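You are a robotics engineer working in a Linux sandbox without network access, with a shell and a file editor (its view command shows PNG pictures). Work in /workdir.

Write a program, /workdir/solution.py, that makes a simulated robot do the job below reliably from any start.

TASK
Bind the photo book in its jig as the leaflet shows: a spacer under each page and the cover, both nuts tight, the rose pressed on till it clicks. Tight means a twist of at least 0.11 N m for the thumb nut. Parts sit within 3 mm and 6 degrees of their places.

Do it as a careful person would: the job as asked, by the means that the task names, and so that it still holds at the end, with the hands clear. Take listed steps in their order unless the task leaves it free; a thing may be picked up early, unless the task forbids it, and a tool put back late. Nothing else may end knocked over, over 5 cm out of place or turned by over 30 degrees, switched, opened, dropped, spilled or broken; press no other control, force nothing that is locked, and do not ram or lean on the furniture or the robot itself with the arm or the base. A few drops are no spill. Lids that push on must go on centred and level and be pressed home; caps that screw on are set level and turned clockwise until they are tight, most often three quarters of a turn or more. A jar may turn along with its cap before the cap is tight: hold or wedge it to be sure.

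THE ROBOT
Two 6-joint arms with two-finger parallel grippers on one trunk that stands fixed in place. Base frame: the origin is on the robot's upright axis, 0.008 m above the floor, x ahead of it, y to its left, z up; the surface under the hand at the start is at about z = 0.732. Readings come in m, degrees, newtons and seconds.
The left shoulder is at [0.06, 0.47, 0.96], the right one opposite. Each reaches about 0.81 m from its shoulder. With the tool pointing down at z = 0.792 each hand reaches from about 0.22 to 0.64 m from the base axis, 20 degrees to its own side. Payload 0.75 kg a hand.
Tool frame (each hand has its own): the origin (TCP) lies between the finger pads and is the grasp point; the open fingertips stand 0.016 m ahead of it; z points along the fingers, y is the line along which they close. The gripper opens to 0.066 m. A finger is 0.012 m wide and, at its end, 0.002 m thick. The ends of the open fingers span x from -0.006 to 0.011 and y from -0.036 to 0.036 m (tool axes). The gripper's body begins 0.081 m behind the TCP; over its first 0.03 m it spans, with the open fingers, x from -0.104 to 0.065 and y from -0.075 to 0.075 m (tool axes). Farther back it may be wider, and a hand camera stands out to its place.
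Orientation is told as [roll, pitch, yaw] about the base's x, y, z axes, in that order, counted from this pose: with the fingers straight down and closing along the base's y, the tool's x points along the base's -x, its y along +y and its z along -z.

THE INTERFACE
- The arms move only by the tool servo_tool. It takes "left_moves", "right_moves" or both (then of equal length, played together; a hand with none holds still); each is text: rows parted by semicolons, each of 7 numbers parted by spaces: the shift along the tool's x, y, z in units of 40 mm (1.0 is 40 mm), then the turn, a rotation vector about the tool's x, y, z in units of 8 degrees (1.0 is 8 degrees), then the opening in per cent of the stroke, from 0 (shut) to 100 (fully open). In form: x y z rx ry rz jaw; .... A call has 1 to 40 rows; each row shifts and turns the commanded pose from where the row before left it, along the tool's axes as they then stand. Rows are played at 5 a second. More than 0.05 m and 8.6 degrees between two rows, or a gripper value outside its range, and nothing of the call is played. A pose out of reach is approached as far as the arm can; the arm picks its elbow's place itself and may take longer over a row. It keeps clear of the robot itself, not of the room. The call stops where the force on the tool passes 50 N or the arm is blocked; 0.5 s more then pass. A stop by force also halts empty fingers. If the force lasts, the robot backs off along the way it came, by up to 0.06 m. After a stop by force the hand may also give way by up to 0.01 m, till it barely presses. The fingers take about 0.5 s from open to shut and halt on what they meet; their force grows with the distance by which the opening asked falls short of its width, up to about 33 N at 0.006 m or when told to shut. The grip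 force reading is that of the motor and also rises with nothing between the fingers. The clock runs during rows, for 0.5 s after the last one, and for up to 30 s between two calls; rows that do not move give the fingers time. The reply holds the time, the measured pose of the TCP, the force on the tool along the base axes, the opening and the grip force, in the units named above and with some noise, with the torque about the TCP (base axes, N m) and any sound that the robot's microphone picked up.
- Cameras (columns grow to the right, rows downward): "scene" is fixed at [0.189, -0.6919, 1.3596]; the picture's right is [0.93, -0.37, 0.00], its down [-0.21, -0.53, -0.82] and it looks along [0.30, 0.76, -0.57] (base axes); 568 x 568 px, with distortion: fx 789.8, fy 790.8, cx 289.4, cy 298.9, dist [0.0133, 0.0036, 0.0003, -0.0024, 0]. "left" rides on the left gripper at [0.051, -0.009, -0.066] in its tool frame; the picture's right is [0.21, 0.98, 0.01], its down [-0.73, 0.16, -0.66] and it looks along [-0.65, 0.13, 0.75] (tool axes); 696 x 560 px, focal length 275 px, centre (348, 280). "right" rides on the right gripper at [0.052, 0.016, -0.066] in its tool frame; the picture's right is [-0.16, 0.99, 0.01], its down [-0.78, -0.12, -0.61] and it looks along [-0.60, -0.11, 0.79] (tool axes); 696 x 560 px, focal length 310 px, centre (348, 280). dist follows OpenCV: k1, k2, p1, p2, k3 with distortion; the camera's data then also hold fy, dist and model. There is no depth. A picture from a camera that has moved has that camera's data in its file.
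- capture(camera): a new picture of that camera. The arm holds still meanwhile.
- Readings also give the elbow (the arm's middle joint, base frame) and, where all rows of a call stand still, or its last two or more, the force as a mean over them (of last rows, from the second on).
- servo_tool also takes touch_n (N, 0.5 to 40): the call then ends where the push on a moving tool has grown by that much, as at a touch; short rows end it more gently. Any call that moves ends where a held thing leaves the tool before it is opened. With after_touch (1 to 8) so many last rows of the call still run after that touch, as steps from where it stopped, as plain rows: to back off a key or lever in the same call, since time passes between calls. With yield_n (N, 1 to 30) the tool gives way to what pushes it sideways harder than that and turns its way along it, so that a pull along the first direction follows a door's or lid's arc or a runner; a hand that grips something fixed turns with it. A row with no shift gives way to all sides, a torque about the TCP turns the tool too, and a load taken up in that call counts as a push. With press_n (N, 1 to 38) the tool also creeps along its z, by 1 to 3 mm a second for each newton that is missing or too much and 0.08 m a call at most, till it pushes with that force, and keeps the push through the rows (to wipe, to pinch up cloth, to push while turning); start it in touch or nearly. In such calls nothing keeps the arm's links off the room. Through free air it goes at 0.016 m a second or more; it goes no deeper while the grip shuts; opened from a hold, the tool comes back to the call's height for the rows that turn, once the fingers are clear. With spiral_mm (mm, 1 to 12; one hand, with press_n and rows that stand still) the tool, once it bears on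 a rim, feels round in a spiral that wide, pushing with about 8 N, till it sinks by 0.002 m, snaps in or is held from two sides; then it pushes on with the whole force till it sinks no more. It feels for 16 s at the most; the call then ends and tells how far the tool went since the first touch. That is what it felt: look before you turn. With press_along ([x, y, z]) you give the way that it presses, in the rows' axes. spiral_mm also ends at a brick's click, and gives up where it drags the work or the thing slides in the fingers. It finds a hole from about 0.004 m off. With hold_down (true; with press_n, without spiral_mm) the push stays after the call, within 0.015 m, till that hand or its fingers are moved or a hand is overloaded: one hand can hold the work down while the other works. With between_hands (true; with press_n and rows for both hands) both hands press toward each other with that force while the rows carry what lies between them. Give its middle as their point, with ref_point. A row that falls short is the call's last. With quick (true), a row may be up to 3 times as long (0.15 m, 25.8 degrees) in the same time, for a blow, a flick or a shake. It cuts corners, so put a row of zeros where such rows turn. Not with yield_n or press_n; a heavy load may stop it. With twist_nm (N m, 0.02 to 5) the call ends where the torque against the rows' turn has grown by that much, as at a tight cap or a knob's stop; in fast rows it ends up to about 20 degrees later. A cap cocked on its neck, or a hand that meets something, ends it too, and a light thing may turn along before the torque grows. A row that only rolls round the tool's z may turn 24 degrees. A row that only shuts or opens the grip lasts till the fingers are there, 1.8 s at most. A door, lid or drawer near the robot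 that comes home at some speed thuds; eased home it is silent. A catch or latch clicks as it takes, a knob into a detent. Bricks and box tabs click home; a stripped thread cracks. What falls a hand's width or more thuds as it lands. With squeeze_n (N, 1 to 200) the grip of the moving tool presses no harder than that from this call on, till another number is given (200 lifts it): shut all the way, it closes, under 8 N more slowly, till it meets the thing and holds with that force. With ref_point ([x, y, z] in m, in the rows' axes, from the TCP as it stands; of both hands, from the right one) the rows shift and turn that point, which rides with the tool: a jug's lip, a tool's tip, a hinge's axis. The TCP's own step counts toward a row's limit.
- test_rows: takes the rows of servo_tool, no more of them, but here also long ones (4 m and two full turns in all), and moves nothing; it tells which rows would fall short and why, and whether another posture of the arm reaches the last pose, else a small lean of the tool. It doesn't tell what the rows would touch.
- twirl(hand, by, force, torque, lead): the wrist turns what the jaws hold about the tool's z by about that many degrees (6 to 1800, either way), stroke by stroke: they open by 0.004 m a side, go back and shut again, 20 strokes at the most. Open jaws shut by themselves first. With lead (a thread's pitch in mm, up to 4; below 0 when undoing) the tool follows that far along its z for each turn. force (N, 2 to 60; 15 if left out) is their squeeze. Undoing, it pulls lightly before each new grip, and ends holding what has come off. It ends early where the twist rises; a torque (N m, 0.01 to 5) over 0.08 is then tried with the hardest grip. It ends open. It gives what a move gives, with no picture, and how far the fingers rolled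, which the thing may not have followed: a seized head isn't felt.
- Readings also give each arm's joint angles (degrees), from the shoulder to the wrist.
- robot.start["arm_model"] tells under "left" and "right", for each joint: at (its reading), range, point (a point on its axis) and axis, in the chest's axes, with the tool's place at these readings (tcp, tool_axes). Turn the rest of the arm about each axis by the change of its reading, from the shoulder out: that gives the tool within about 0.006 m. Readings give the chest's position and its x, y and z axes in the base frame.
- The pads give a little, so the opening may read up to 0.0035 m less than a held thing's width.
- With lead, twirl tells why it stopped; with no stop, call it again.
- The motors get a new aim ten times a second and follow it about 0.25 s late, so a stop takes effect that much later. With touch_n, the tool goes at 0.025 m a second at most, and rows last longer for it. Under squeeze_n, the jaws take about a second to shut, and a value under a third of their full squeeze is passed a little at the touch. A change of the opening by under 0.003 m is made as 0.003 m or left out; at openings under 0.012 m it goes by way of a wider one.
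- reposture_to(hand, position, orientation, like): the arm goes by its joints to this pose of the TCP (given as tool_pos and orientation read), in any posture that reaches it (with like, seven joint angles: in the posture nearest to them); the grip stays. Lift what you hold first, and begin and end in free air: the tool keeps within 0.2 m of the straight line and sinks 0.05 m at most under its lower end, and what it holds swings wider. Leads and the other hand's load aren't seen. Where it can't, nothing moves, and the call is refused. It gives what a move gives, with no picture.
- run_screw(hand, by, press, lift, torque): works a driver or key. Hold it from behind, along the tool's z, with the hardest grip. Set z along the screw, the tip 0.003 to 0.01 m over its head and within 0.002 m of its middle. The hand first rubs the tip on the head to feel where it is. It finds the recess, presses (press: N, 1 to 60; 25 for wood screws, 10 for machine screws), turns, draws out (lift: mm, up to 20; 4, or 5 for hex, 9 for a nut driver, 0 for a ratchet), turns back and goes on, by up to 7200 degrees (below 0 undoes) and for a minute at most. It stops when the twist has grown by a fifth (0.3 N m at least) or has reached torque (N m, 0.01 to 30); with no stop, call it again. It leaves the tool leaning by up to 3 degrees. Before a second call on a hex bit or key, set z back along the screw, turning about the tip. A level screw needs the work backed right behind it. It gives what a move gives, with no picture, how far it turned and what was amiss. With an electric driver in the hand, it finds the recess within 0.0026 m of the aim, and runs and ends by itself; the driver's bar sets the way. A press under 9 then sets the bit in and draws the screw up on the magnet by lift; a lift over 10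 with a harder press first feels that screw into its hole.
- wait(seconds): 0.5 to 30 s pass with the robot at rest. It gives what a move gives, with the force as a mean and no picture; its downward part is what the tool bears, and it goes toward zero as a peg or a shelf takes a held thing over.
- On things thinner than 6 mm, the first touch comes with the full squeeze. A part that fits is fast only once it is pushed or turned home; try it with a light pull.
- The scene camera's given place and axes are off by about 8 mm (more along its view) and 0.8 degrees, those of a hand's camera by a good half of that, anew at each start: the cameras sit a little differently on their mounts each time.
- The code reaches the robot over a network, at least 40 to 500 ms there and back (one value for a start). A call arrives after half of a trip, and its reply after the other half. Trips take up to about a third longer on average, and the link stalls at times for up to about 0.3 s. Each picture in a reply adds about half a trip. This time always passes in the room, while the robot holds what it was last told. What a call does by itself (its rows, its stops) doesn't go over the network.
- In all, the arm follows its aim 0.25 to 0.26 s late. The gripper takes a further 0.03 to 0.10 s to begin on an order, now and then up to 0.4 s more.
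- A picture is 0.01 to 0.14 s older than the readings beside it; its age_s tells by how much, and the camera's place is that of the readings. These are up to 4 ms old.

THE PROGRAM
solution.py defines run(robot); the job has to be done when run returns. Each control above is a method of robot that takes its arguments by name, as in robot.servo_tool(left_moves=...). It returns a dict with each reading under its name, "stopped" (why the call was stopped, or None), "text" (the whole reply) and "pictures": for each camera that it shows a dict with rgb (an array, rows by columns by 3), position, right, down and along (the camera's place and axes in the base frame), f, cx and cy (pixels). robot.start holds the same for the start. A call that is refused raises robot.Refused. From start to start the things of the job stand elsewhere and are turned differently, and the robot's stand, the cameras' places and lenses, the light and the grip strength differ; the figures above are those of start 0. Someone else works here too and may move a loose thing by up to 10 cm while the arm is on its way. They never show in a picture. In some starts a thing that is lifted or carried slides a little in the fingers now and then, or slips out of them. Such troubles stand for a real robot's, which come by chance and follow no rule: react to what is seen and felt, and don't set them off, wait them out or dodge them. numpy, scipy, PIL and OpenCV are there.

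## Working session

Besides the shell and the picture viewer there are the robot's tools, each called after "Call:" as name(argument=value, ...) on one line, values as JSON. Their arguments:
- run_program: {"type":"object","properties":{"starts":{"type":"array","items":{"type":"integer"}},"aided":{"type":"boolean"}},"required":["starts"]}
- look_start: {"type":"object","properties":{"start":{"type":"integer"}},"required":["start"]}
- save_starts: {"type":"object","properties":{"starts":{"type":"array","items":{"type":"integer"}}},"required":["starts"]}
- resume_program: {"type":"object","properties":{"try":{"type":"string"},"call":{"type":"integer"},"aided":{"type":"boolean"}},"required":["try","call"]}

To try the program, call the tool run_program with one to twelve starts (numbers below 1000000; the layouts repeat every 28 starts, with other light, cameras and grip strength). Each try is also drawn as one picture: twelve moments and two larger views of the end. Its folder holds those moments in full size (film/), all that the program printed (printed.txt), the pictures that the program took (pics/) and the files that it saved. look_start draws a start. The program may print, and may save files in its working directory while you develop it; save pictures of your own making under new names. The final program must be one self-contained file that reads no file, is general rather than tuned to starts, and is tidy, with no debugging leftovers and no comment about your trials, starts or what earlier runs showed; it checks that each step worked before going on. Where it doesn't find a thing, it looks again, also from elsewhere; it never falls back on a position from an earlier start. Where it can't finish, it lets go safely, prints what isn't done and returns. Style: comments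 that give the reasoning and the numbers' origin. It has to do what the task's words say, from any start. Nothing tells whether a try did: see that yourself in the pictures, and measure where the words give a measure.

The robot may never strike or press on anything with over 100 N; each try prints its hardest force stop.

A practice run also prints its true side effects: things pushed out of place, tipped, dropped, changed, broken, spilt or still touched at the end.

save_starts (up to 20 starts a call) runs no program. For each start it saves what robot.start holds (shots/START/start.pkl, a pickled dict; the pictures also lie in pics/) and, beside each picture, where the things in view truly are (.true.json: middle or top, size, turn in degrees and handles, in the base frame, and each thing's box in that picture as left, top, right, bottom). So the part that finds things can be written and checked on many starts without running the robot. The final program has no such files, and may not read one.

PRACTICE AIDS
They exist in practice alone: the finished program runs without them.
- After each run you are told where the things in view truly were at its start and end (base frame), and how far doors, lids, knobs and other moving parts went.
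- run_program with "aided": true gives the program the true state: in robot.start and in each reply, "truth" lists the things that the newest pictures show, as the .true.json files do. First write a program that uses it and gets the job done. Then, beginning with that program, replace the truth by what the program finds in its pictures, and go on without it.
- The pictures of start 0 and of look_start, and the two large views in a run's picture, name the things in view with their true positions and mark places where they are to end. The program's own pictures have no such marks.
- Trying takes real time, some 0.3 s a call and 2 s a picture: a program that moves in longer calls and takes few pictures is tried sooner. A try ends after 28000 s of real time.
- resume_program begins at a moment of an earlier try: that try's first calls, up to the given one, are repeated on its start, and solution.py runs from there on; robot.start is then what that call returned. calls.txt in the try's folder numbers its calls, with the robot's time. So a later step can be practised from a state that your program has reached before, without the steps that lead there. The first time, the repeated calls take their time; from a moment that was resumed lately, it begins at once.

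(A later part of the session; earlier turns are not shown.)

```bash
cd /workdir && grep -E 'hook|tilted' runs/038_start54/log.txt | sed -E 's/^ *([0-9]+) +hook turn ([0-9]+) twist ([-0-9.]+) \(([-0-9.]+), ([0-9]+)\).*/\2:\3:\4/' | tr '\n' ' ' | cut -c1-6000; echo; grep -n 'def turn_nut' src/i_hand.py
```

```text
305:-0.00:56.0 305:0.04:32.0 305:-0.03:12.0 305:-0.00:-15.0 305:-0.06:-33.0 305:0.05:-50.0 305:0.17:-73.0 322:0.06:-73.0 313:-0.01:-72.0 305:0.06:-74.0 305:0.11:-74.0 322:-0.03:-74.0 313:-0.09:-73.0 305:0.06:-74.0 305:0.14:-75.0 322:0.08:-75.0 313:-0.10:-75.0 305:0.02:-75.0 322:0.07:-75.0 313:-0.05:-75.0 305:0.13:-75.0 322:0.10:-75.0 313:-0.09:-74.0 305:0.07:-75.0 322:0.02:-75.0 313:-0.04:-74.0 305:0.16:-76.0 322:0.03:-75.0 313:-0.07:-75.0 305:0.05:-76.0 305:0.11:-76.0 322:0.03:-76.0 313:-0.02:-76.0 305:0.06:-77.0 305:0.10:-77.0 322:0.08:-77.0 313:0.00:-77.0 305:0.02:-77.0 322:-0.08:-78.0 305:0.07:-78.0 305:0.11:-78.0 322:0.06:-78.0 313:-0.09:-78.0 305:0.06:-78.0 305:0.03:-78.0 305:0.08:-78.0 322:0.06:-78.0 313:-0.05:-78.0 305:0.02:-78.0 305:0.07:-78.0 322:0.08:-79.0 313:0.06:-79.0 305:0.05:-79.0 322:0.05:-80.0 305:-0.06:-80.0 305:-0.02:-79.0 305:0.02:-79.0 305:-0.00:-79.0 305:0.02:-79.0 305:0.04:-79.0 305:0.05:-79.0 305:0.02:-79.0 305:0.04:-79.0 305:0.08:-79.0 322:0.06:-79.0 313:0.01:-79.0 305:0.06:-79.0 305:0.02:-79.0 305:-0.02:-79.0 305:0.04:-79.0 305:0.05:-79.0 305:0.03:-79.0 305:0.03:-79.0 305:-0.00:-79.0 305:0.03:-79.0 305:-0.03:-79.0 305:-0.01:-79.0 305:-0.03:-79.0 305:0.02:-79.0 305:-0.02:-79.0 305:-0.02:-79.0 305:-0.02:-80.0 305:0.01:-79.0 305:-0.04:-79.0 305:0.06:-79.0 305:0.01:-79.0 305:0.02:-79.0 305:0.03:-79.0 305:0.02:-79.0 305:0.07:-79.0 305:-0.02:-79.0 305:0.05:-79.0 305:0.01:-79.0 305:0.01:-79.0 305:0.03:-79.0 305:0.03:-79.0 305:0.03:-79.0 305:0.04:-79.0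 305:-0.03:-79.0 305:0.07:-79.0 305:0.04:-79.0 305:0.02:-79.0 305:0.01:-79.0 305:0.00:-79.0 305:0.02:-79.0 305:0.08:-79.0 322:0.06:-79.0 313:0.04:-79.0 305:0.06:-79.0 305:0.03:-79.0 305:0.03:-79.0 305:0.01:-79.0 305:-0.02:-79.0 305:0.04:-79.0 305:0.04:-79.0 305:0.04:-79.0 305:0.01:-79.0 305:-0.04:-79.0 305:0.01:-79.0 305:0.03:-79.0 305:0.07:-79.0 322:0.07:-79.0 313:0.01:-79.0 305:0.04:-79.0 305:0.02:-79.0 305:0.06:-79.0 305:0.01:-79.0 305:0.02:-79.0 305:-0.01:-79.0 305:0.06:-79.0 305:0.02:-79.0 305:-0.01:-79.0 305:0.02:-79.0 305:0.06:-79.0 305:-0.01:-79.0 305:0.05:-79.0 305:0.01:-79.0 305:0.06:-79.0 305:0.05:-79.0 305:-0.00:-79.0 305:0.02:-79.0 305:-0.03:-79.0 305:0.04:-79.0 305:-0.05:-80.0 305:-0.02:-80.0 305:0.02:-80.0 305:0.03:-79.0 305:-0.02:-79.0 305:0.03:-80.0 305:0.03:-80.0 305:-0.02:-80.0 241 tilted 0.07331462530425899 305:0.02:-80.0 305:-0.02:-80.0 305:-0.01:-80.0 305:-0.03:-80.0 305:-0.01:-80.0 305:0.03:-80.0 305:-0.01:-80.0 305:0.02:-79.0 305:0.03:-80.0 305:-0.04:-80.0 305:-0.02:-79.0 305:-0.03:-80.0 305:0.02:-79.0 305:0.02:-79.0 305:-0.02:-79.0 305:0.04:-79.0 305:0.04:-79.0 305:0.05:-79.0 

298:    def turn_nut(self, nut, stroke):
```

```bash
cd /workdir && cat src/i_hand.py
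```

```text
# ---------------------------------------------------------------------------- handling

CARRY = 14                              # mm above the posts, or above what has been set on them
TIGHT = 0.11                            # N m, as the task asks
TWIST_DOUBT = 0.02                      # N m: the scatter of a mean of three twist readings


class Hand:
    """What one arm does with the parts: each step is watched by its own camera."""

    def __init__(self, arm, bench):
        self.arm, self.bench = arm, bench
        self.part = self.hold = None    # what it holds, and that part's pose in the tool's frame

    def size(self, table, part=None):
        return table[(part or self.part).kind] * self.bench.mm

    def aloft(self, T):
        """T at the height where the fingertips and what they hold clear everything."""
        low = put(T, TIPS)
        if self.part:
            low = np.r_[low, put(T @ self.hold, SHAPES[self.part.kind].rows[:, :3] * self.bench.mm)]
        standing = [p for p in self.bench.bound + self.bench.loose if p is not self.part and self.bench.on_book(p)]
        top = max([self.bench.at(0, 0, POST_TOP)[2, 3]] + [p.T[2, 3] for p in standing])
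        if self.part in self.bench.bound:       # the whole book only has to clear its jig
            top = self.bench.table
        return raised(T, top + CARRY * MM - low[:, 2].min())

    def rise(self):
        here = self.arm.T
        if self.aloft(here)[2, 3] > here[2, 3] + 3 * MM:
            self.arm.glide(self.aloft(here))

    def holes(self):
        """The mouths of the held part's holes, in its own frame."""
        kind = self.part.kind
        holes = [(0, 0)] if kind in ROUND else [(HOLE_X * s, HOLE_Y * (kind != "spacer")) for s in SIDES]
        return np.array([(*hole, -THICKNESS[kind]) for hole in holes]) * self.bench.mm

    def holding(self):
        """The opening reads up to 3.5 mm less than a held part's width; a skewed grip is wider."""
        return self.part is not None and self.arm.jaw == 0 and abs(self.arm.opening - self.size(WIDTH)) < 6 * MM

    def see_hold(self):
        """Measures how the part sits in the fingers, since it may slide at any time."""
        view = self.arm.look()
        if not self.holding():
            raise Trouble("the part is not in the fingers")
        kind = self.part.kind
        fit = refit([view], kind, view.tool @ self.hold, self.bench.scale, [2, 1.5, 1.5, 1.5, 3, 1.5])
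        log('    hold',gap(view.tool@self.hold,fit.T)/U,'q%.2f'%fit.quality,'op%.1f'%(self.arm.opening/MM));snap(view,'hold',[(SHAPES[kind],fit.T)],self.bench.scale) #DBG
        if fit.quality < LEAST_QUALITY[kind] - GLARE:
            raise Trouble("the part cannot be made out in the fingers")
        self.hold, self.part.T = inv(view.tool) @ fit.T, fit.T
        view.hide(self.bench.outline(self.part))
        return view

    def see_part(self, part):
        """Measures a part from close by, and its loose neighbours as well."""
        view, bench = self.arm.look(), self.bench
        if part in bench.bound:
            bench.hide_all_above(part, view)
        for other in [part] + [p for p in bench.loose if p is not part and norm(p.T[:3, 3] - part.T[:3, 3]) < 0.05]:
            fit = refit([view], other.kind, other.T, bench.scale, [2, 2, 1, 1, 1, 1.5])
            if other is part: log('    see',other.name,gap(other.T,fit.T)/U,'z%.2f'%((fit.T[2,3]-bench.book[2,3])/bench.mm),'q%.2f'%fit.quality);snap(view,'see',[(SHAPES[part.kind],fit.T)],bench.scale) #DBG
            if fit.quality > LEAST_QUALITY[other.kind] + (-GLARE if other is part else 0.08):
                other.T, other.lost = bench.stood(other.kind, fit.T), False
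            elif other is part:
                part.lost = True
                raise Trouble("the part is no longer where it was")
        view.hide(bench.outline(part))
        return view

    def reach_down(self, T, height, within):
        """Lowers the fingers to T from exactly above it. Returns how far they stay short."""
        self.arm.home_in(raised(T, height), within, TIPS)
        self.arm.home_in(T, 2.5 * MM, TIPS, 6, 0.7 * MM)
        return self.arm.T[2, 3] - T[2, 3]

    def shove(self, plan):
        arm, part = self.arm, plan.part

        def along(share, height=0):
            return pose(share * plan.shift + height * UP) @ plan.tool

        arm.jaw, part.lost = plan.opening, True
        arm.travel(self.aloft(plan.tool))
        arm.glide(along(0, 20 * MM))
        if self.reach_down(plan.tool, 17 * MM, MM) > 5 * MM:
            part.snags.append(put(arm.T, TIPS.mean(0)))
            raise Trouble("the fingers did not get down to the spacer")
        if part.leans:
            arm.set_jaw(0)
            arm.glide(along(1), learn=False)
            # If it was pinched by its faces it now stands on its edge, and a finger brushes it over.
            arm.set_jaw(plan.opening)
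            arm.glide(along(1, 8 * MM))
            arm.glide(along(2.2, 8 * MM))
        else:
            arm.glide(along(1), learn=False)
            arm.glide(along(0.8, 2 * MM))
        part.T = pose(plan.shift * 0.75) @ part.T
        self.rise()

    def drag(self, plan):
        """The pads hold better on the card than the card does on what it lies on."""
        arm, part = self.arm, plan.part
        arm.jaw, part.lost = 0, True
        arm.travel(self.aloft(plan.tool))
        arm.glide(raised(plan.tool, 6 * MM))
        self.reach_down(plan.tool, 3 * MM, 2 * MM)
        # A hand that bears down trails its aim by a centimetre, so each stretch is made up for once.
        aim = -UP * MM
        for goal in np.repeat([plan.shift * (1 + plan.TOO_FAR / norm(plan.shift)), plan.shift], [2, 3], 0):
            left = (goal - gap(plan.tool, arm.T)[:3]) * [1, 1, 0]
            arm.follow([arm.posture(pose(aim + s * left) @ plan.tool) for s in eased(6)], False, force=4)
            aim = aim + left
            log('    drag',gap(plan.tool,arm.T)/U,goal/MM,state(arm)) #DBG
        part.T = pose(plan.shift) @ part.T
        self.rise()

    def pick(self, part, grip):
        arm, bench = self.arm, self.bench
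        width = self.size(WIDTH, part)
        arm.jaw = min(width + 30 * MM, STROKE)
        arm.travel(self.aloft(part.T @ grip))
        self.see_part(part)
        spare = bench.clearance(part, part.T @ grip, part in bench.bound) * MM
        if spare < 1.5 * MM:
            raise Trouble("there is no room for the fingers")
        play = np.clip(spare / 2, 1.6 * MM, 4 * MM)      # between each pad and the part
        arm.jaw = width + 2 * play
        depth = -put(grip, TIPS)[:, 2].min()
        arm.glide(raised(part.T @ grip, depth + 13 * MM))
        self.see_part(part)
        # The heights are good to about a millimetre, so what holds the fingers up may also be the mat.
        leeway = (3 if part.kind in ROUND else 1.5) * MM + len(part.snags) * 0.6 * MM
        if self.reach_down(part.T @ grip, depth + 3 * MM, play / 3) > leeway:
            part.snags += list(put(arm.T, [TIPS.mean(0) + [0, side * arm.opening / 2, 0] for side in SIDES]))
            raise Trouble("the fingers did not get down beside the part")
        self.part, self.hold = part, inv(arm.T) @ part.T
        self.hold[1, 3] = inv(grip)[1, 3]               # the fingers centre it
        self.taken = part.T, self.hold
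        arm.set_jaw(0)
        log('    shut',state(arm)) #DBG
        if not self.holding():
            raise Trouble("the fingers did not close on the part")
        self.rise()
        if part in bench.loose:
            self.see_hold()

    def lower(self, T):
        """Lowers the held part to T in short steps, and gives up where something holds it up.

        Before that it is eased to and fro: the first spacer's end can catch on the jig's corner,
        and so can any side of the whole book.
        """
        arm, tool, stride = self.arm, T @ inv(self.hold), 8 * MM
        easing = [T[:3, 0] * x * MM for x in (0, 0, 1.5, -1.5, 0)]
        if self.part in self.bench.bound:
            stride, easing = 3 * MM, easing + [round_about(k) * (3 + k / 3) for k in range(1, 13)]
        while easing and (left := arm.T[2, 3] - tool[2, 3]) > 0.9 * MM:
            arm.nudge(pose(easing[0] + UP * max(left - stride, 0)) @ tool, learn=False)
            if left<9*MM or len(easing)<5: log('      lower',gap(tool,arm.T)/U) #DBG
            if arm.T[2, 3] - tool[2, 3] > left - 1.5 * MM:
                easing.pop(0)

    def let_go(self):
        """Opens only a little at first: a page's frame is 7 mm from the spacer."""
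        arm = self.arm
        arm.set_jaw(arm.opening + 5.5 * MM)
        self.part.T, self.part = arm.T @ self.hold, None
        self.rise()
        arm.set_jaw(STROKE)

    def put_down(self, T, measure=True):
        arm, part = self.arm, self.part
        arm.travel(self.aloft(T @ inv(self.hold)))
        if measure:
            self.see_hold()
        above = raised(T @ inv(self.hold), 10 * MM)
        arm.glide(above)
        arm.home_in(above, (0.7 if part in self.bench.bound else 3) * MM, put(self.hold, self.holes()))
        self.lower(T)
        self.let_go()
        self.see_part(part)

    def release(self):
        """Opens fingers that carry nothing. A part that has left them has to be sought anew."""
        if self.part and not self.holding():
            self.part.T, self.part.lost, self.part = self.arm.T @ self.hold, True, None
        if self.part is None and self.arm.jaw == 0:
            self.arm.set_jaw(self.arm.opening + 6 * MM)

    def put_back(self):
        """Lets go just where the part was taken, which is in reach however it has slid."""
        if self.part:
            place, self.hold = self.taken
            self.put_down(place, measure=False)

    def see_book(self, view):
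        """The book lies loose in its jig, so it is measured anew before each part goes on."""
        bench, board, free = self.bench, self.bench.board, view.free.copy()
        bench.hide_all_above(board, view)
        level = [0.4 * MM, 0.1 * DEG, 0.1 * DEG]

        def board_near(T):
            return Fit([view], SHAPES[board.kind], T, bench.scale, [2 * MM, 2 * MM, *level, DEG, 1e-4], (2.5, 1.5, 1, 0.7))

        rough = board_near(board.T)
        if 0.12 < rough.quality < 0.75:
            # It is in view, but not just there: a stretched arm may be off by a centimetre.
            shifts = np.array(list(product(range(-10, 11, 2), range(-6, 7, 3), [0]))) * MM
            best = max((board_near(board.T @ pose(shift)) for shift in shifts), key=lambda fit: fit.quality)
            rough = best if best.matched > 0.72 and best.quality > rough.quality + 0.08 else rough
        log('    book',gap(board.T,rough.T)/U,'q%.2f'%rough.quality) #DBG
        if rough.quality < 0.6:
            snap(view,'book',[(SHAPES[board.kind],rough.T)],bench.scale) #DBG
            return False
        bench.shift_book(levelled(rough.T @ inv(board.T) @ bench.book))
        if bench.bare_posts:
            # A board has 0.4 mm of play on the posts, so they are fitted by themselves as well.
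            view.free = free
            bare = Shape([], [(x, y, r, max(low, bench.height), top, 0) for x, y, r, low, top, _ in POSTS if np.sign(x) in bench.bare_posts])
            starts = [bench.book] + [pose([*rough.T[:2, 3], bench.book[2, 3]] + 0.4 * MM * rz(k * 90 * DEG)[0], rz(heading(rough.T)))
                                     for k in range(4)]
            spread = [0.4 * MM, 0.4 * MM, 0.1 * MM, *level[1:], 0.4 * DEG, 1e-4]
            fine = max((Fit([view], bare, T, bench.scale, spread, (1, 0.7)) for T in starts), key=lambda fit: fit.quality)
            log('    posts',(gap(bench.book,fine.T)/U)[[0,1,5]],'q%.2f'%fine.quality,'%.2f'%fine.seen);self.part or snap(view,'book',[(SHAPES[board.kind],rough.T),(bare,fine.T)],bench.scale) #DBG
            if fine.quality > 0.6:
                bench.shift_book(levelled(fine.T))
                board.T = levelled(rough.T)
        return True

    def see_on_book(self, part):
        """Measures a part and the book under it from one picture. Tells whether the book was made out."""
        view = self.see_part(part)
        measured, seen = part.T, self.see_book(view)
        part.T = measured               # it does not shift again with the book
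        return seen

    def thread(self, slant):
        """Sets the held part's holes over the posts, or the rose over its peg, and slides it down."""
        arm, bench, part, kind = self.arm, self.bench, self.part, self.part.kind
        holes = self.holes()
        way = ((PEG_HEIGHT if kind == "rose" else POST_TOP - bench.height) - ROUND.get(kind, 0)) * bench.mm
        # A board has to be past the tapered tips. A round part slides on by itself, and a nut must
        # not be drawn back: once it has caught the thread, the whole book comes with it.
        enough = (1.4 if kind in ROUND else 3.8) * MM

        def tool(height):
            return raised(bench.place(kind) @ slant, way + height) @ inv(self.hold)

        def hover():
            arm.glide(tool(7 * MM))
            return self.see_book(self.see_hold())

        arm.travel(self.aloft(tool(0)))
        book_seen = hover()
        for attempt in range(9):
            if attempt % 2:
                # The miss may have shifted the book. From in front, the part does not hide it.
                grip = inv(self.hold)
                aside = [-np.sign(grip[0, 0]) * 30 * MM - grip[0, 3], -WIDTH[kind] * MM - 12 * MM, 0]
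                self.rise()
                arm.travel(self.toward(self.aloft(tool(0)), bench.book[:3, :3] @ aside))
                self.see_book(self.see_hold())
                arm.travel(self.aloft(tool(0)))
                book_seen = hover()
            arm.home_in(pose(round_about(attempt // 2)) @ tool(2 * MM), 0.5 * MM, put(self.hold, holes), height=1.2 * MM)
            # Short steps keep the push light, or it would tip the book. They slant inward,
            # since a hand that is held up gives way outward by a third of the step.
            inward, stalls = -rz(arm.q[0])[:, 0], 0
            while (height := arm.T[2, 3] - tool(0)[2, 3]) > -enough - 0.8 * MM and stalls < (4 if height > -0.6 * MM else 8):
                step = min(2.5 * MM, max(1.2 * MM, 2 * MM - height))
                aim = inward * step / 3 + round_about(attempt // 2 + max(stalls - 1, 0) * (height < -0.6 * MM))
                arm.nudge(pose(aim) @ tool(min(height, 0) - step), learn=height > 1.5 * MM and not stalls)
                log('      in',gap(tool(0),arm.T)/U) #DBG
                stalls += arm.T[2, 3] - tool(0)[2, 3] > height - 0.6 * MM
            self.see_book(self.see_hold())
            depths = (put(tool(0) @ self.hold, holes) - put(arm.T @ self.hold, holes))[:, 2]
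            if depths.min() > enough:
                if kind not in ROUND:
                    self.lower(bench.place(kind) @ slant)
                self.let_go()
                self.see_on_book(part)
                part.lost = not bench.in_place(part)
                return
            log('    MISSED',depths/MM) #DBG
            lowest = arm.T
            if not hover() and book_seen and depths.max() > enough:
                arm.glide(lowest, learn=False)
                self.let_go()
                part.lost = True
                raise Trouble("the part has jammed on one post, and the book came up with it")
        raise Trouble("the part did not go on")

    def turn_nut(self, nut, stroke):
        """Screws a nut down, stroke by stroke, and returns the twist (N m) that it took at the end."""
        arm, bench = self.arm, self.bench
        width, middle = self.size(WIDTH, nut), [inv(stroke.grip)[:3, 3]]

        def tool(turn):
            return pose(nut.T[:3, 3], rz(turn)) @ stroke.grip

        def tight():
            return np.mean(twists[-3:]) > TIGHT + 3 * TWIST_DOUBT or twists[-1] > 3 * TIGHT

        arm.jaw, twists, book_seen = width + 12 * MM, [0, 0, 0], False
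        arm.travel(self.aloft(tool(stroke.first)))
        self.see_part(nut)
        arm.glide(raised(tool(stroke.first), 2 * MM))
        # The thread takes five turns; beyond eight something is amiss.
        for _ in range(int(8 * 360 * DEG / (stroke.first - stroke.last)) + 4):
            turn, seen_before = stroke.first, book_seen
            book_seen = self.see_on_book(nut)
            if seen_before and not book_seen:
                raise Trouble("the book does not lie as it did")
            arm.home_in(tool(turn), 0.8 * MM, middle, 7)
            level = arm.T[2, 3] - tool(turn)[2, 3]
            if not -2.3 * MM < level < 4 * MM:          # the tips would scrape the cover, or barely hold
                arm.glide(raised(tool(turn), 2 * MM))
                continue
            arm.set_jaw(0)
            if abs(arm.opening - width) > 4 * MM:
                raise Trouble("the fingers did not close on the nut")
            L=[];n0=len(twists) #DBG
            while turn > stroke.last + 3 * DEG and not tight():
                off, snug = gap(raised(tool(turn), level), arm.T), max(twists[-3:]) > 0.07
                if snug and norm(off[:2]) > 2 * MM and turn < stroke.first:
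                    break               # the pads are rolling off the nut
                if off[2] > 2.5 * MM:
                    break               # lifted by 6 mm, the book would leave its jig
                # So the hand aims a little low and bears down. Small errors are left alone, so that
                # joints which need not turn stay still.
                force = 2.5 + np.clip(off[2] / MM, -1, 2)
                kept = np.r_[off[:2] * (1 if norm(off[:2]) < MM else 0.3), level - MM, np.clip(off[3:5], -0.7 * DEG, 0.7 * DEG), 0]
                left = turn - stroke.last
                step = left / np.ceil(left / ((9 if snug else 25) * DEG))
                arm.follow([arm.posture(nudged(tool(turn - s * step), kept)) for s in (0.2, 0.5, 0.8, 1)], False, force)
                turn -= step
                twists.append(arm.twist())
                HOOK(self,nut,twists,turn) #DBG
                L.append(gap(raised(tool(turn),level),arm.T)[:5]/U[:5]) #DBG
            L and log('    stroke',np.round(np.array(twists[n0:])*100).astype(int),'lv%.1f'%(level/MM),'lo',np.min(L,0).round(1),'hi',np.max(L,0).round(1),'op%.1f'%(arm.opening/MM),'proud %.1f'%(bench.proud(nut)/MM)) #DBG
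            arm.set_jaw(width + 12 * MM)
            if tight():
                break
            back = stroke.first - turn
            arm.follow([arm.posture(raised(tool(turn + s * back), MM)) for s in eased(back / (9 * DEG))])
        self.rise()
        self.see_on_book(nut)
        return TIGHT + 3 * TWIST_DOUBT if tight() else ndimage.uniform_filter1d(twists, 6).max()

    def press_rose(self, rose):
        """Presses on the rose with the shut fingertips, harder and harder until it snaps home."""
        arm = self.arm
        tilt = np.arcsin(arm.T[2, 0])
        touch = grip_pose(0, heading(arm.T @ pose(R=ry(-tilt) @ DOWN)), tilt, 0)
        arm.travel(self.aloft(rose.T @ touch))
        self.see_part(rose)
        arm.set_jaw(0)
        arm.glide(raised(rose.T @ touch, 5 * MM))
        arm.home_in(raised(rose.T @ touch, 1.5 * MM), 0.8 * MM, TIPS)
        q = arm.posture(raised(rose.T @ touch, -MM))
        for force in range(1, 26, 3):           # with the joints' friction, that is short of the 50 N stop
            if "snap" not in arm.heard:
                arm.bear_down(q, force)
                log('      press',force,gap(rose.T@touch,arm.T)/U,state(arm)) #DBG
        self.rise()
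        arm.set_jaw(STROKE)
        self.see_part(rose)

    def toward(self, T, shift):
        """T shifted that far, or as far that way as the arm reaches."""
        poses = [pose(share * shift) @ T for share in (1, 0.75, 0.5, 0.25, 0)]
        return max(poses, key=lambda P: min(room(self.arm.chain.reading(P)), DEG))

    def look_over_posts(self, tool):
        """A picture from straight above the posts, with the hand turned as it is to work there."""
        across = self.bench.book[:3, 1]
        self.arm.jaw = STROKE
        self.arm.travel(self.toward(raised(self.aloft(tool), 15 * MM), across * (across @ (self.bench.at(0, HOLE_Y, 0) - tool)[:3, 3])))
        return self.arm.look()


def round_about(count):
    """No shift at first, then shifts of 0.7 mm, the tips' taper being 1 mm, in ever new directions."""
    return rz(count * 137 * DEG)[0] * 0.7 * MM * (count > 0)
```

```bash
cd /workdir && sed -n '/^class Stroke/,$p' src/h_plan.py; sed -n 1,75p src/h_plan.py; cat src/a_kin.py
```

```text
class Stroke:
    """How a nut on its post is turned: an arm, a grip, and the headings that a stroke runs between.

    An upright hand only rolls. For a far post it has to lean, and swings round the post as far
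    as the arm reaches. It leans camera down, so that the wrist is in the middle of its range.
    """

    def __init__(self, bench, arms, nut):
        headings, ways = np.arange(0, 720, 5) * DEG, []
        for tilt in np.arange(0, 41, 5):
            grip = grip_pose(-TIPS[:, 0].mean() * (tilt == 0), 0, -tilt * DEG, 9 * bench.mm)
            tools = np.array([pose(nut.T[:3, 3], rz(h)) for h in headings]) @ grip
            clear = bench.clearance(nut, tools) > 1.5
            for arm in arms:
                q = np.array([arm.chain.reading(T) for T in tools])
                steady = (room(q) > 2 * DEG) & (q[:, 2] > STEADY_ELBOW - 9 * DEG)
                for run in ndimage.find_objects(ndimage.label(clear & steady & (arm.from_walls(tools) > 15 * MM))[0]):
                    last, first = headings[run][[0, -1]]
                    ways.append((300 * DEG / (first - last + DEG) + (tilt / 15) ** 2, arm, grip, first, last))
        cost, self.arm, self.grip, self.first, self.last = min(ways, key=lambda w: w[0], default=[NEVER] * 5)
        if cost > 20:
            raise Trouble("no arm reaches far enough to turn the nut")


# ---------------------------------------------------------------------------- planning

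TILTS = np.arange(-10, 41, 5)           # beyond these the camera sees too little, or the housing is too low
NEVER = 1000                            # the cost of what cannot be done
AWKWARD = 40                            # the cost of a move that is likely to fail
TIGHTEST = 2.8                          # mm beside a finger: twice what the hand can be set to, and a little


def grip_pose(along, turn, tilt, depth):
    """The tool in a part's frame, with its fingertips' lower corner at that depth below the top."""
    R = tool_axes(turn, tilt)
    corners = TIPS @ R.T
    share = 0.5 - 0.42 * np.clip(tilt / (20 * DEG), -1, 1)      # a leaning pad touches near one corner
    touch = corners[0] + share * (corners[1] - corners[0])
    return pose([along - touch[0], -touch[1], -depth - corners[:, 2].min()], R)


def grips(kind, scale):
    """The ways to hold a part, as tool poses in its frame, and what each costs.

    The first index runs over the turns under which the part looks the same. Best is a deep
    grip, near the middle, square to the part, and on a flat part tilted so that the camera is
    straight above it. Shallow, skewed and rolled grips each gain about two centimetres of reach.
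    """
    mm = MM * scale
    if kind in ROUND:
        ways = [(grip_pose(0, 0, tilt * DEG, (THICKNESS[kind] - short) * mm), (tilt / 15) ** 2 + short - 2)
                for short in (2, 7) for tilt in (*TILTS[2:], 44, 48)]
    else:
        styles = list(product(range(-50, 51, 10), TILTS, [0], [0]))
        if kind in BOARDS:
            styles += [style for style in product((10, 40), (25, 35), (-12, 0, 12), (-7, 0, 7)) if any(style[2:])]
        turns, depth = ([0], 3.2 * MM) if kind == "spacer" else ([0, np.pi], 2.8 * MM)
        ways = [(pose(R=rx(roll * DEG)) @ grip_pose(back * np.cos(turn) * mm, turn + skew * DEG, tilt * DEG,
                                                    depth + abs(roll * DEG) * WIDTH[kind] * mm / 2),
                 ((tilt - 20) / 13) ** 2 + ((back - 6) / 32) ** 4 + abs(skew) + abs(roll) * 1.5)
                for turn in turns for back, tilt, skew, roll in styles]
    twins = np.linspace(0, 2 * np.pi, 48 if kind in ROUND else 2 if kind == "spacer" else 1, endpoint=False)
    return np.array([pose(R=rz(a)) @ [G for G, _ in ways] for a in twins]), np.array([cost for _, cost in ways])


def finger_points(opening):
    """Points on both fingers, which widen from the tip up (slopes traced from pictures)."""
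    return np.array([[x, side * (opening / MM / 2 + out * (2.6 + 0.44 * h)), 16.2 - h]
                     for h in (0, 2, 4, 7, 11, 16, 23, 31, 40, 50, 60) for x in np.linspace(-1.7 - 0.38 * h, 8.1 + 0.2 * h, 4)
                     for out in (0, 1) for side in SIDES]) * MM


def reach_cost(arm, tools, fine=False):
    """For an array of tool poses: each, and the pose at carrying height above it, has to be in reach.

    A stretched arm is less exact, which counts all the more in fine work.
    """
    like = arm.chain.backward(pose([0.45, 0.1 * arm.sign, TABLE_GUESS], DOWN))
    q, above = (arm.chain.reading(raised(tools, h), like) for h in (0, 0.06))
    spare = np.minimum(room(q), room(above)) / DEG
    cramped = np.maximum(25 - arm.from_walls(tools) / MM, 0)
    stretched = np.maximum(STEADY_ELBOW - q[..., 2], 0) / ((3.5 if fine else 7) * DEG)
    return np.where((spare < 0) | (cramped > 30), NEVER, np.maximum(7 - spare, 0) ** 2 / 8 + cramped ** 2 / 16 + stretched ** 2)


def room_cost(spare):
    return np.where(spare < TIGHTEST, NEVER, np.maximum(7 - spare, 0) ** 3 / 4)


class Bench:
    """What lies where, as far as it is known."""

    COUNTS = {"page": 4, "cover": 1, "spacer": 5, "nut": 2, "rose": 1}

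    def __init__(self, views, marks):
        middle = marks[(abs(marks[:, 2] - TABLE_GUESS - 0.013) < 0.03) & (abs(marks[:, 1]) < 0.3)]
        boards = find(views, "page", 0.97, np.median(middle[:, 2]), 5, lambda T: 0, scale_doubt=0.03)
        # The back board looks like a page, but for the posts that stand on it.
        posts = [Fit(nearest(views, b.T), Shape([], POSTS), b.T, b.scale, [1e-4] * 7, (1,)).quality for b in boards]
"""Binds the photo book: five spacers, four pages, the cover, two nuts and the rose.

The holes are only about a millimetre wider than the posts, while the arms' readings are
off by millimetres and degrees. So the program first looks round with both hand cameras and
works out, from the pictures alone, the joints' zero errors and the cameras' true mounts.
From then on every part is measured by fitting its edges to close pictures: on its rest, in
the fingers, and again on the book.

Lengths are in metres and angles in radians unless a name or a comment says otherwise.
A pose is a 4 x 4 matrix.
"""
from copy import deepcopy
from itertools import permutations, product

import cv2
import numpy as np
from scipy import fft, ndimage, sparse
from scipy.spatial import ConvexHull
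from scipy.spatial.transform import Rotation

MM = 0.001
DEG = np.pi / 180
UP = np.array([0.0, 0.0, 1.0])


class Trouble(Exception):
    """A step did not work; the caller looks again and tries anew."""


# ------------------------------------------------------------------------------- poses

def rot(vector):
    return cv2.Rodrigues(np.asarray(vector, float))[0]


def rx(a):
    return rot([a, 0, 0])


def ry(a):
    return rot([0, a, 0])


def rz(a):
    return rot([0, 0, a])


def turn_of(R):
    return Rotation.from_matrix(R).as_rotvec()


def pose(p=(0, 0, 0), R=np.eye(3)):
    T = np.eye(4)
    T[:3, :3], T[:3, 3] = R, p
    return T


def inv(T):
    return pose(-T[:3, 3] @ T[:3, :3], T[:3, :3].T)


def put(T, points):
    """Points of T's own frame, told in the frame that T is told in."""
    return np.asarray(points) @ T[:3, :3].T + T[:3, 3]


def nudged(T, step):
    """T shifted by step[:3] and turned about its own origin by step[3:6]."""
    return pose(T[:3, 3] + step[:3], rot(step[3:6]) @ T[:3, :3])


def gap(A, B):
    """The step that takes pose A to pose B."""
    return np.r_[B[:3, 3] - A[:3, 3], turn_of(B[:3, :3] @ A[:3, :3].T)]


def raised(T, height):
    return pose(UP * height) @ T


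def heading(T):
    return np.arctan2(T[1, 0], T[0, 0])


def lean(T):
    return np.arccos(np.clip(T[2, 2], -1, 1))


def levelled(T):
    return pose(T[:3, 3], rz(heading(T)))


def wrap(angle):
    return (angle + np.pi) % (2 * np.pi) - np.pi


def norm(v):
    return np.linalg.norm(v, axis=-1)


# -------------------------------------------------------------------------- kinematics

class Chain:
    """One arm: waist, shoulder, elbow and a wrist whose three axes meet in a point."""

    KINK = np.arctan2(0.06, 0.30)       # the upper arm's bend, as arm_model's points show it
    FLANGE = ry(90 * DEG)

    def __init__(self, start, side):
        model = start["arm_model"][side]
        chest = pose(start["chest position"], np.array(start["chest axes"]).T)
        points = put(chest, model["point"])
        self.first = chest @ pose(model["tcp"], rot(turn_of(np.array(model["tool_axes"]).T)))
        self.shoulder = points[1]
        self.upper = norm(points[3] - points[1])
        self.fore = norm(points[5] - points[3])
        self.hand = norm(self.first[:3, 3] - points[5])
        self.given_mount = inv(self.first) @ given_pose(start["pictures"][side])
        # Six joint zero errors, the camera mount's error, the sag of shoulder, elbow and
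        # wrist under the arm's own weight, and a shift of the whole arm.
        self.errors = np.zeros(18)

    def links(self, q):
        """A point on each joint's axis, the axes, and the tool's pose."""
        waist = rz(q[0])
        elbow = self.shoulder + (waist @ ry(q[1] + self.KINK))[:, 2] * self.upper
        fore = waist @ ry(q[1] + q[2] - 90 * DEG) @ rx(q[3])
        wrist = elbow + fore[:, 0] * self.fore
        R = fore @ ry(q[4]) @ rx(q[5]) @ self.FLANGE
        points = np.array([self.shoulder, self.shoulder, elbow, wrist, wrist, wrist])
        axes = np.array([UP, waist[:, 1], waist[:, 1], fore[:, 0], fore[:, 1], R[:, 2]])
        return points, axes, pose(wrist + R[:, 2] * self.hand, R)

    def forward(self, q):
        return self.links(q)[2]

    def jacobian(self, q):
        points, axes, T = self.links(q)
        return np.c_[np.cross(axes, T[:3, 3] - points), axes].T

    def backward(self, T):
        """Joint angles (elbow up, wrist bent down) for a tool pose, or for an array of them.

        A pose beyond reach gives a stretched elbow, which is outside the ranges in use.
        """
        w = T[..., :3, 3] - T[..., :3, 2] * self.hand - self.shoulder
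        c = np.clip((norm(w) ** 2 - self.upper ** 2 - self.fore ** 2) / (2 * self.upper * self.fore), -1, 1)
        bend = np.arccos(c)
        q0 = np.arctan2(w[..., 1], w[..., 0])
        q1 = (np.arctan2(norm(w[..., :2]), w[..., 2]) - self.KINK
              - np.arctan2(self.fore * np.sin(bend), self.upper + self.fore * c))
        q2 = bend + self.KINK
        fore = Rotation.from_euler("ZY", np.stack([q0, q1 + q2 - 90 * DEG], -1).reshape(-1, 2))
        M = fore.inv().as_matrix().reshape(w.shape + (3,)) @ T[..., :3, :3] @ self.FLANGE.T
        return np.stack([q0, q1, q2, np.arctan2(M[..., 1, 0], -M[..., 2, 0]),
                         np.arccos(np.clip(M[..., 0, 0], -1, 1)), np.arctan2(M[..., 0, 1], M[..., 0, 2])], -1)

    def misreading(self, q, errors):
        """True joint angles less those read: zero errors, and sag by the hand's lever."""
        points, axes, T = self.links(q)
        arm = T[:3, 3] - T[:3, 2] * self.hand / 2 - points
        lever = arm[:, 0] * axes[:, 1] - arm[:, 1] * axes[:, 0]
        return errors[:6] + lever * errors[[12, 12, 13, 14, 14, 14]]

    def tool(self, q, errors=None):
        """Where the tool truly is when the joints read q."""
        errors = self.errors if errors is None else errors
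        return pose(errors[15:]) @ self.forward(q + self.misreading(q, errors))

    def mount(self, errors=None):
        return nudged(self.given_mount, (self.errors if errors is None else errors)[6:12])

    def camera(self, q, errors=None):
        return self.tool(q, errors) @ self.mount(errors)

    def reading(self, T, like=None):
        """What the joints read when the tool truly is at T. Many poses share the sag of posture like."""
        q = self.backward(pose(-self.errors[15:]) @ T)
        return q - self.misreading(q - self.errors[:6] if like is None else like, self.errors)
```

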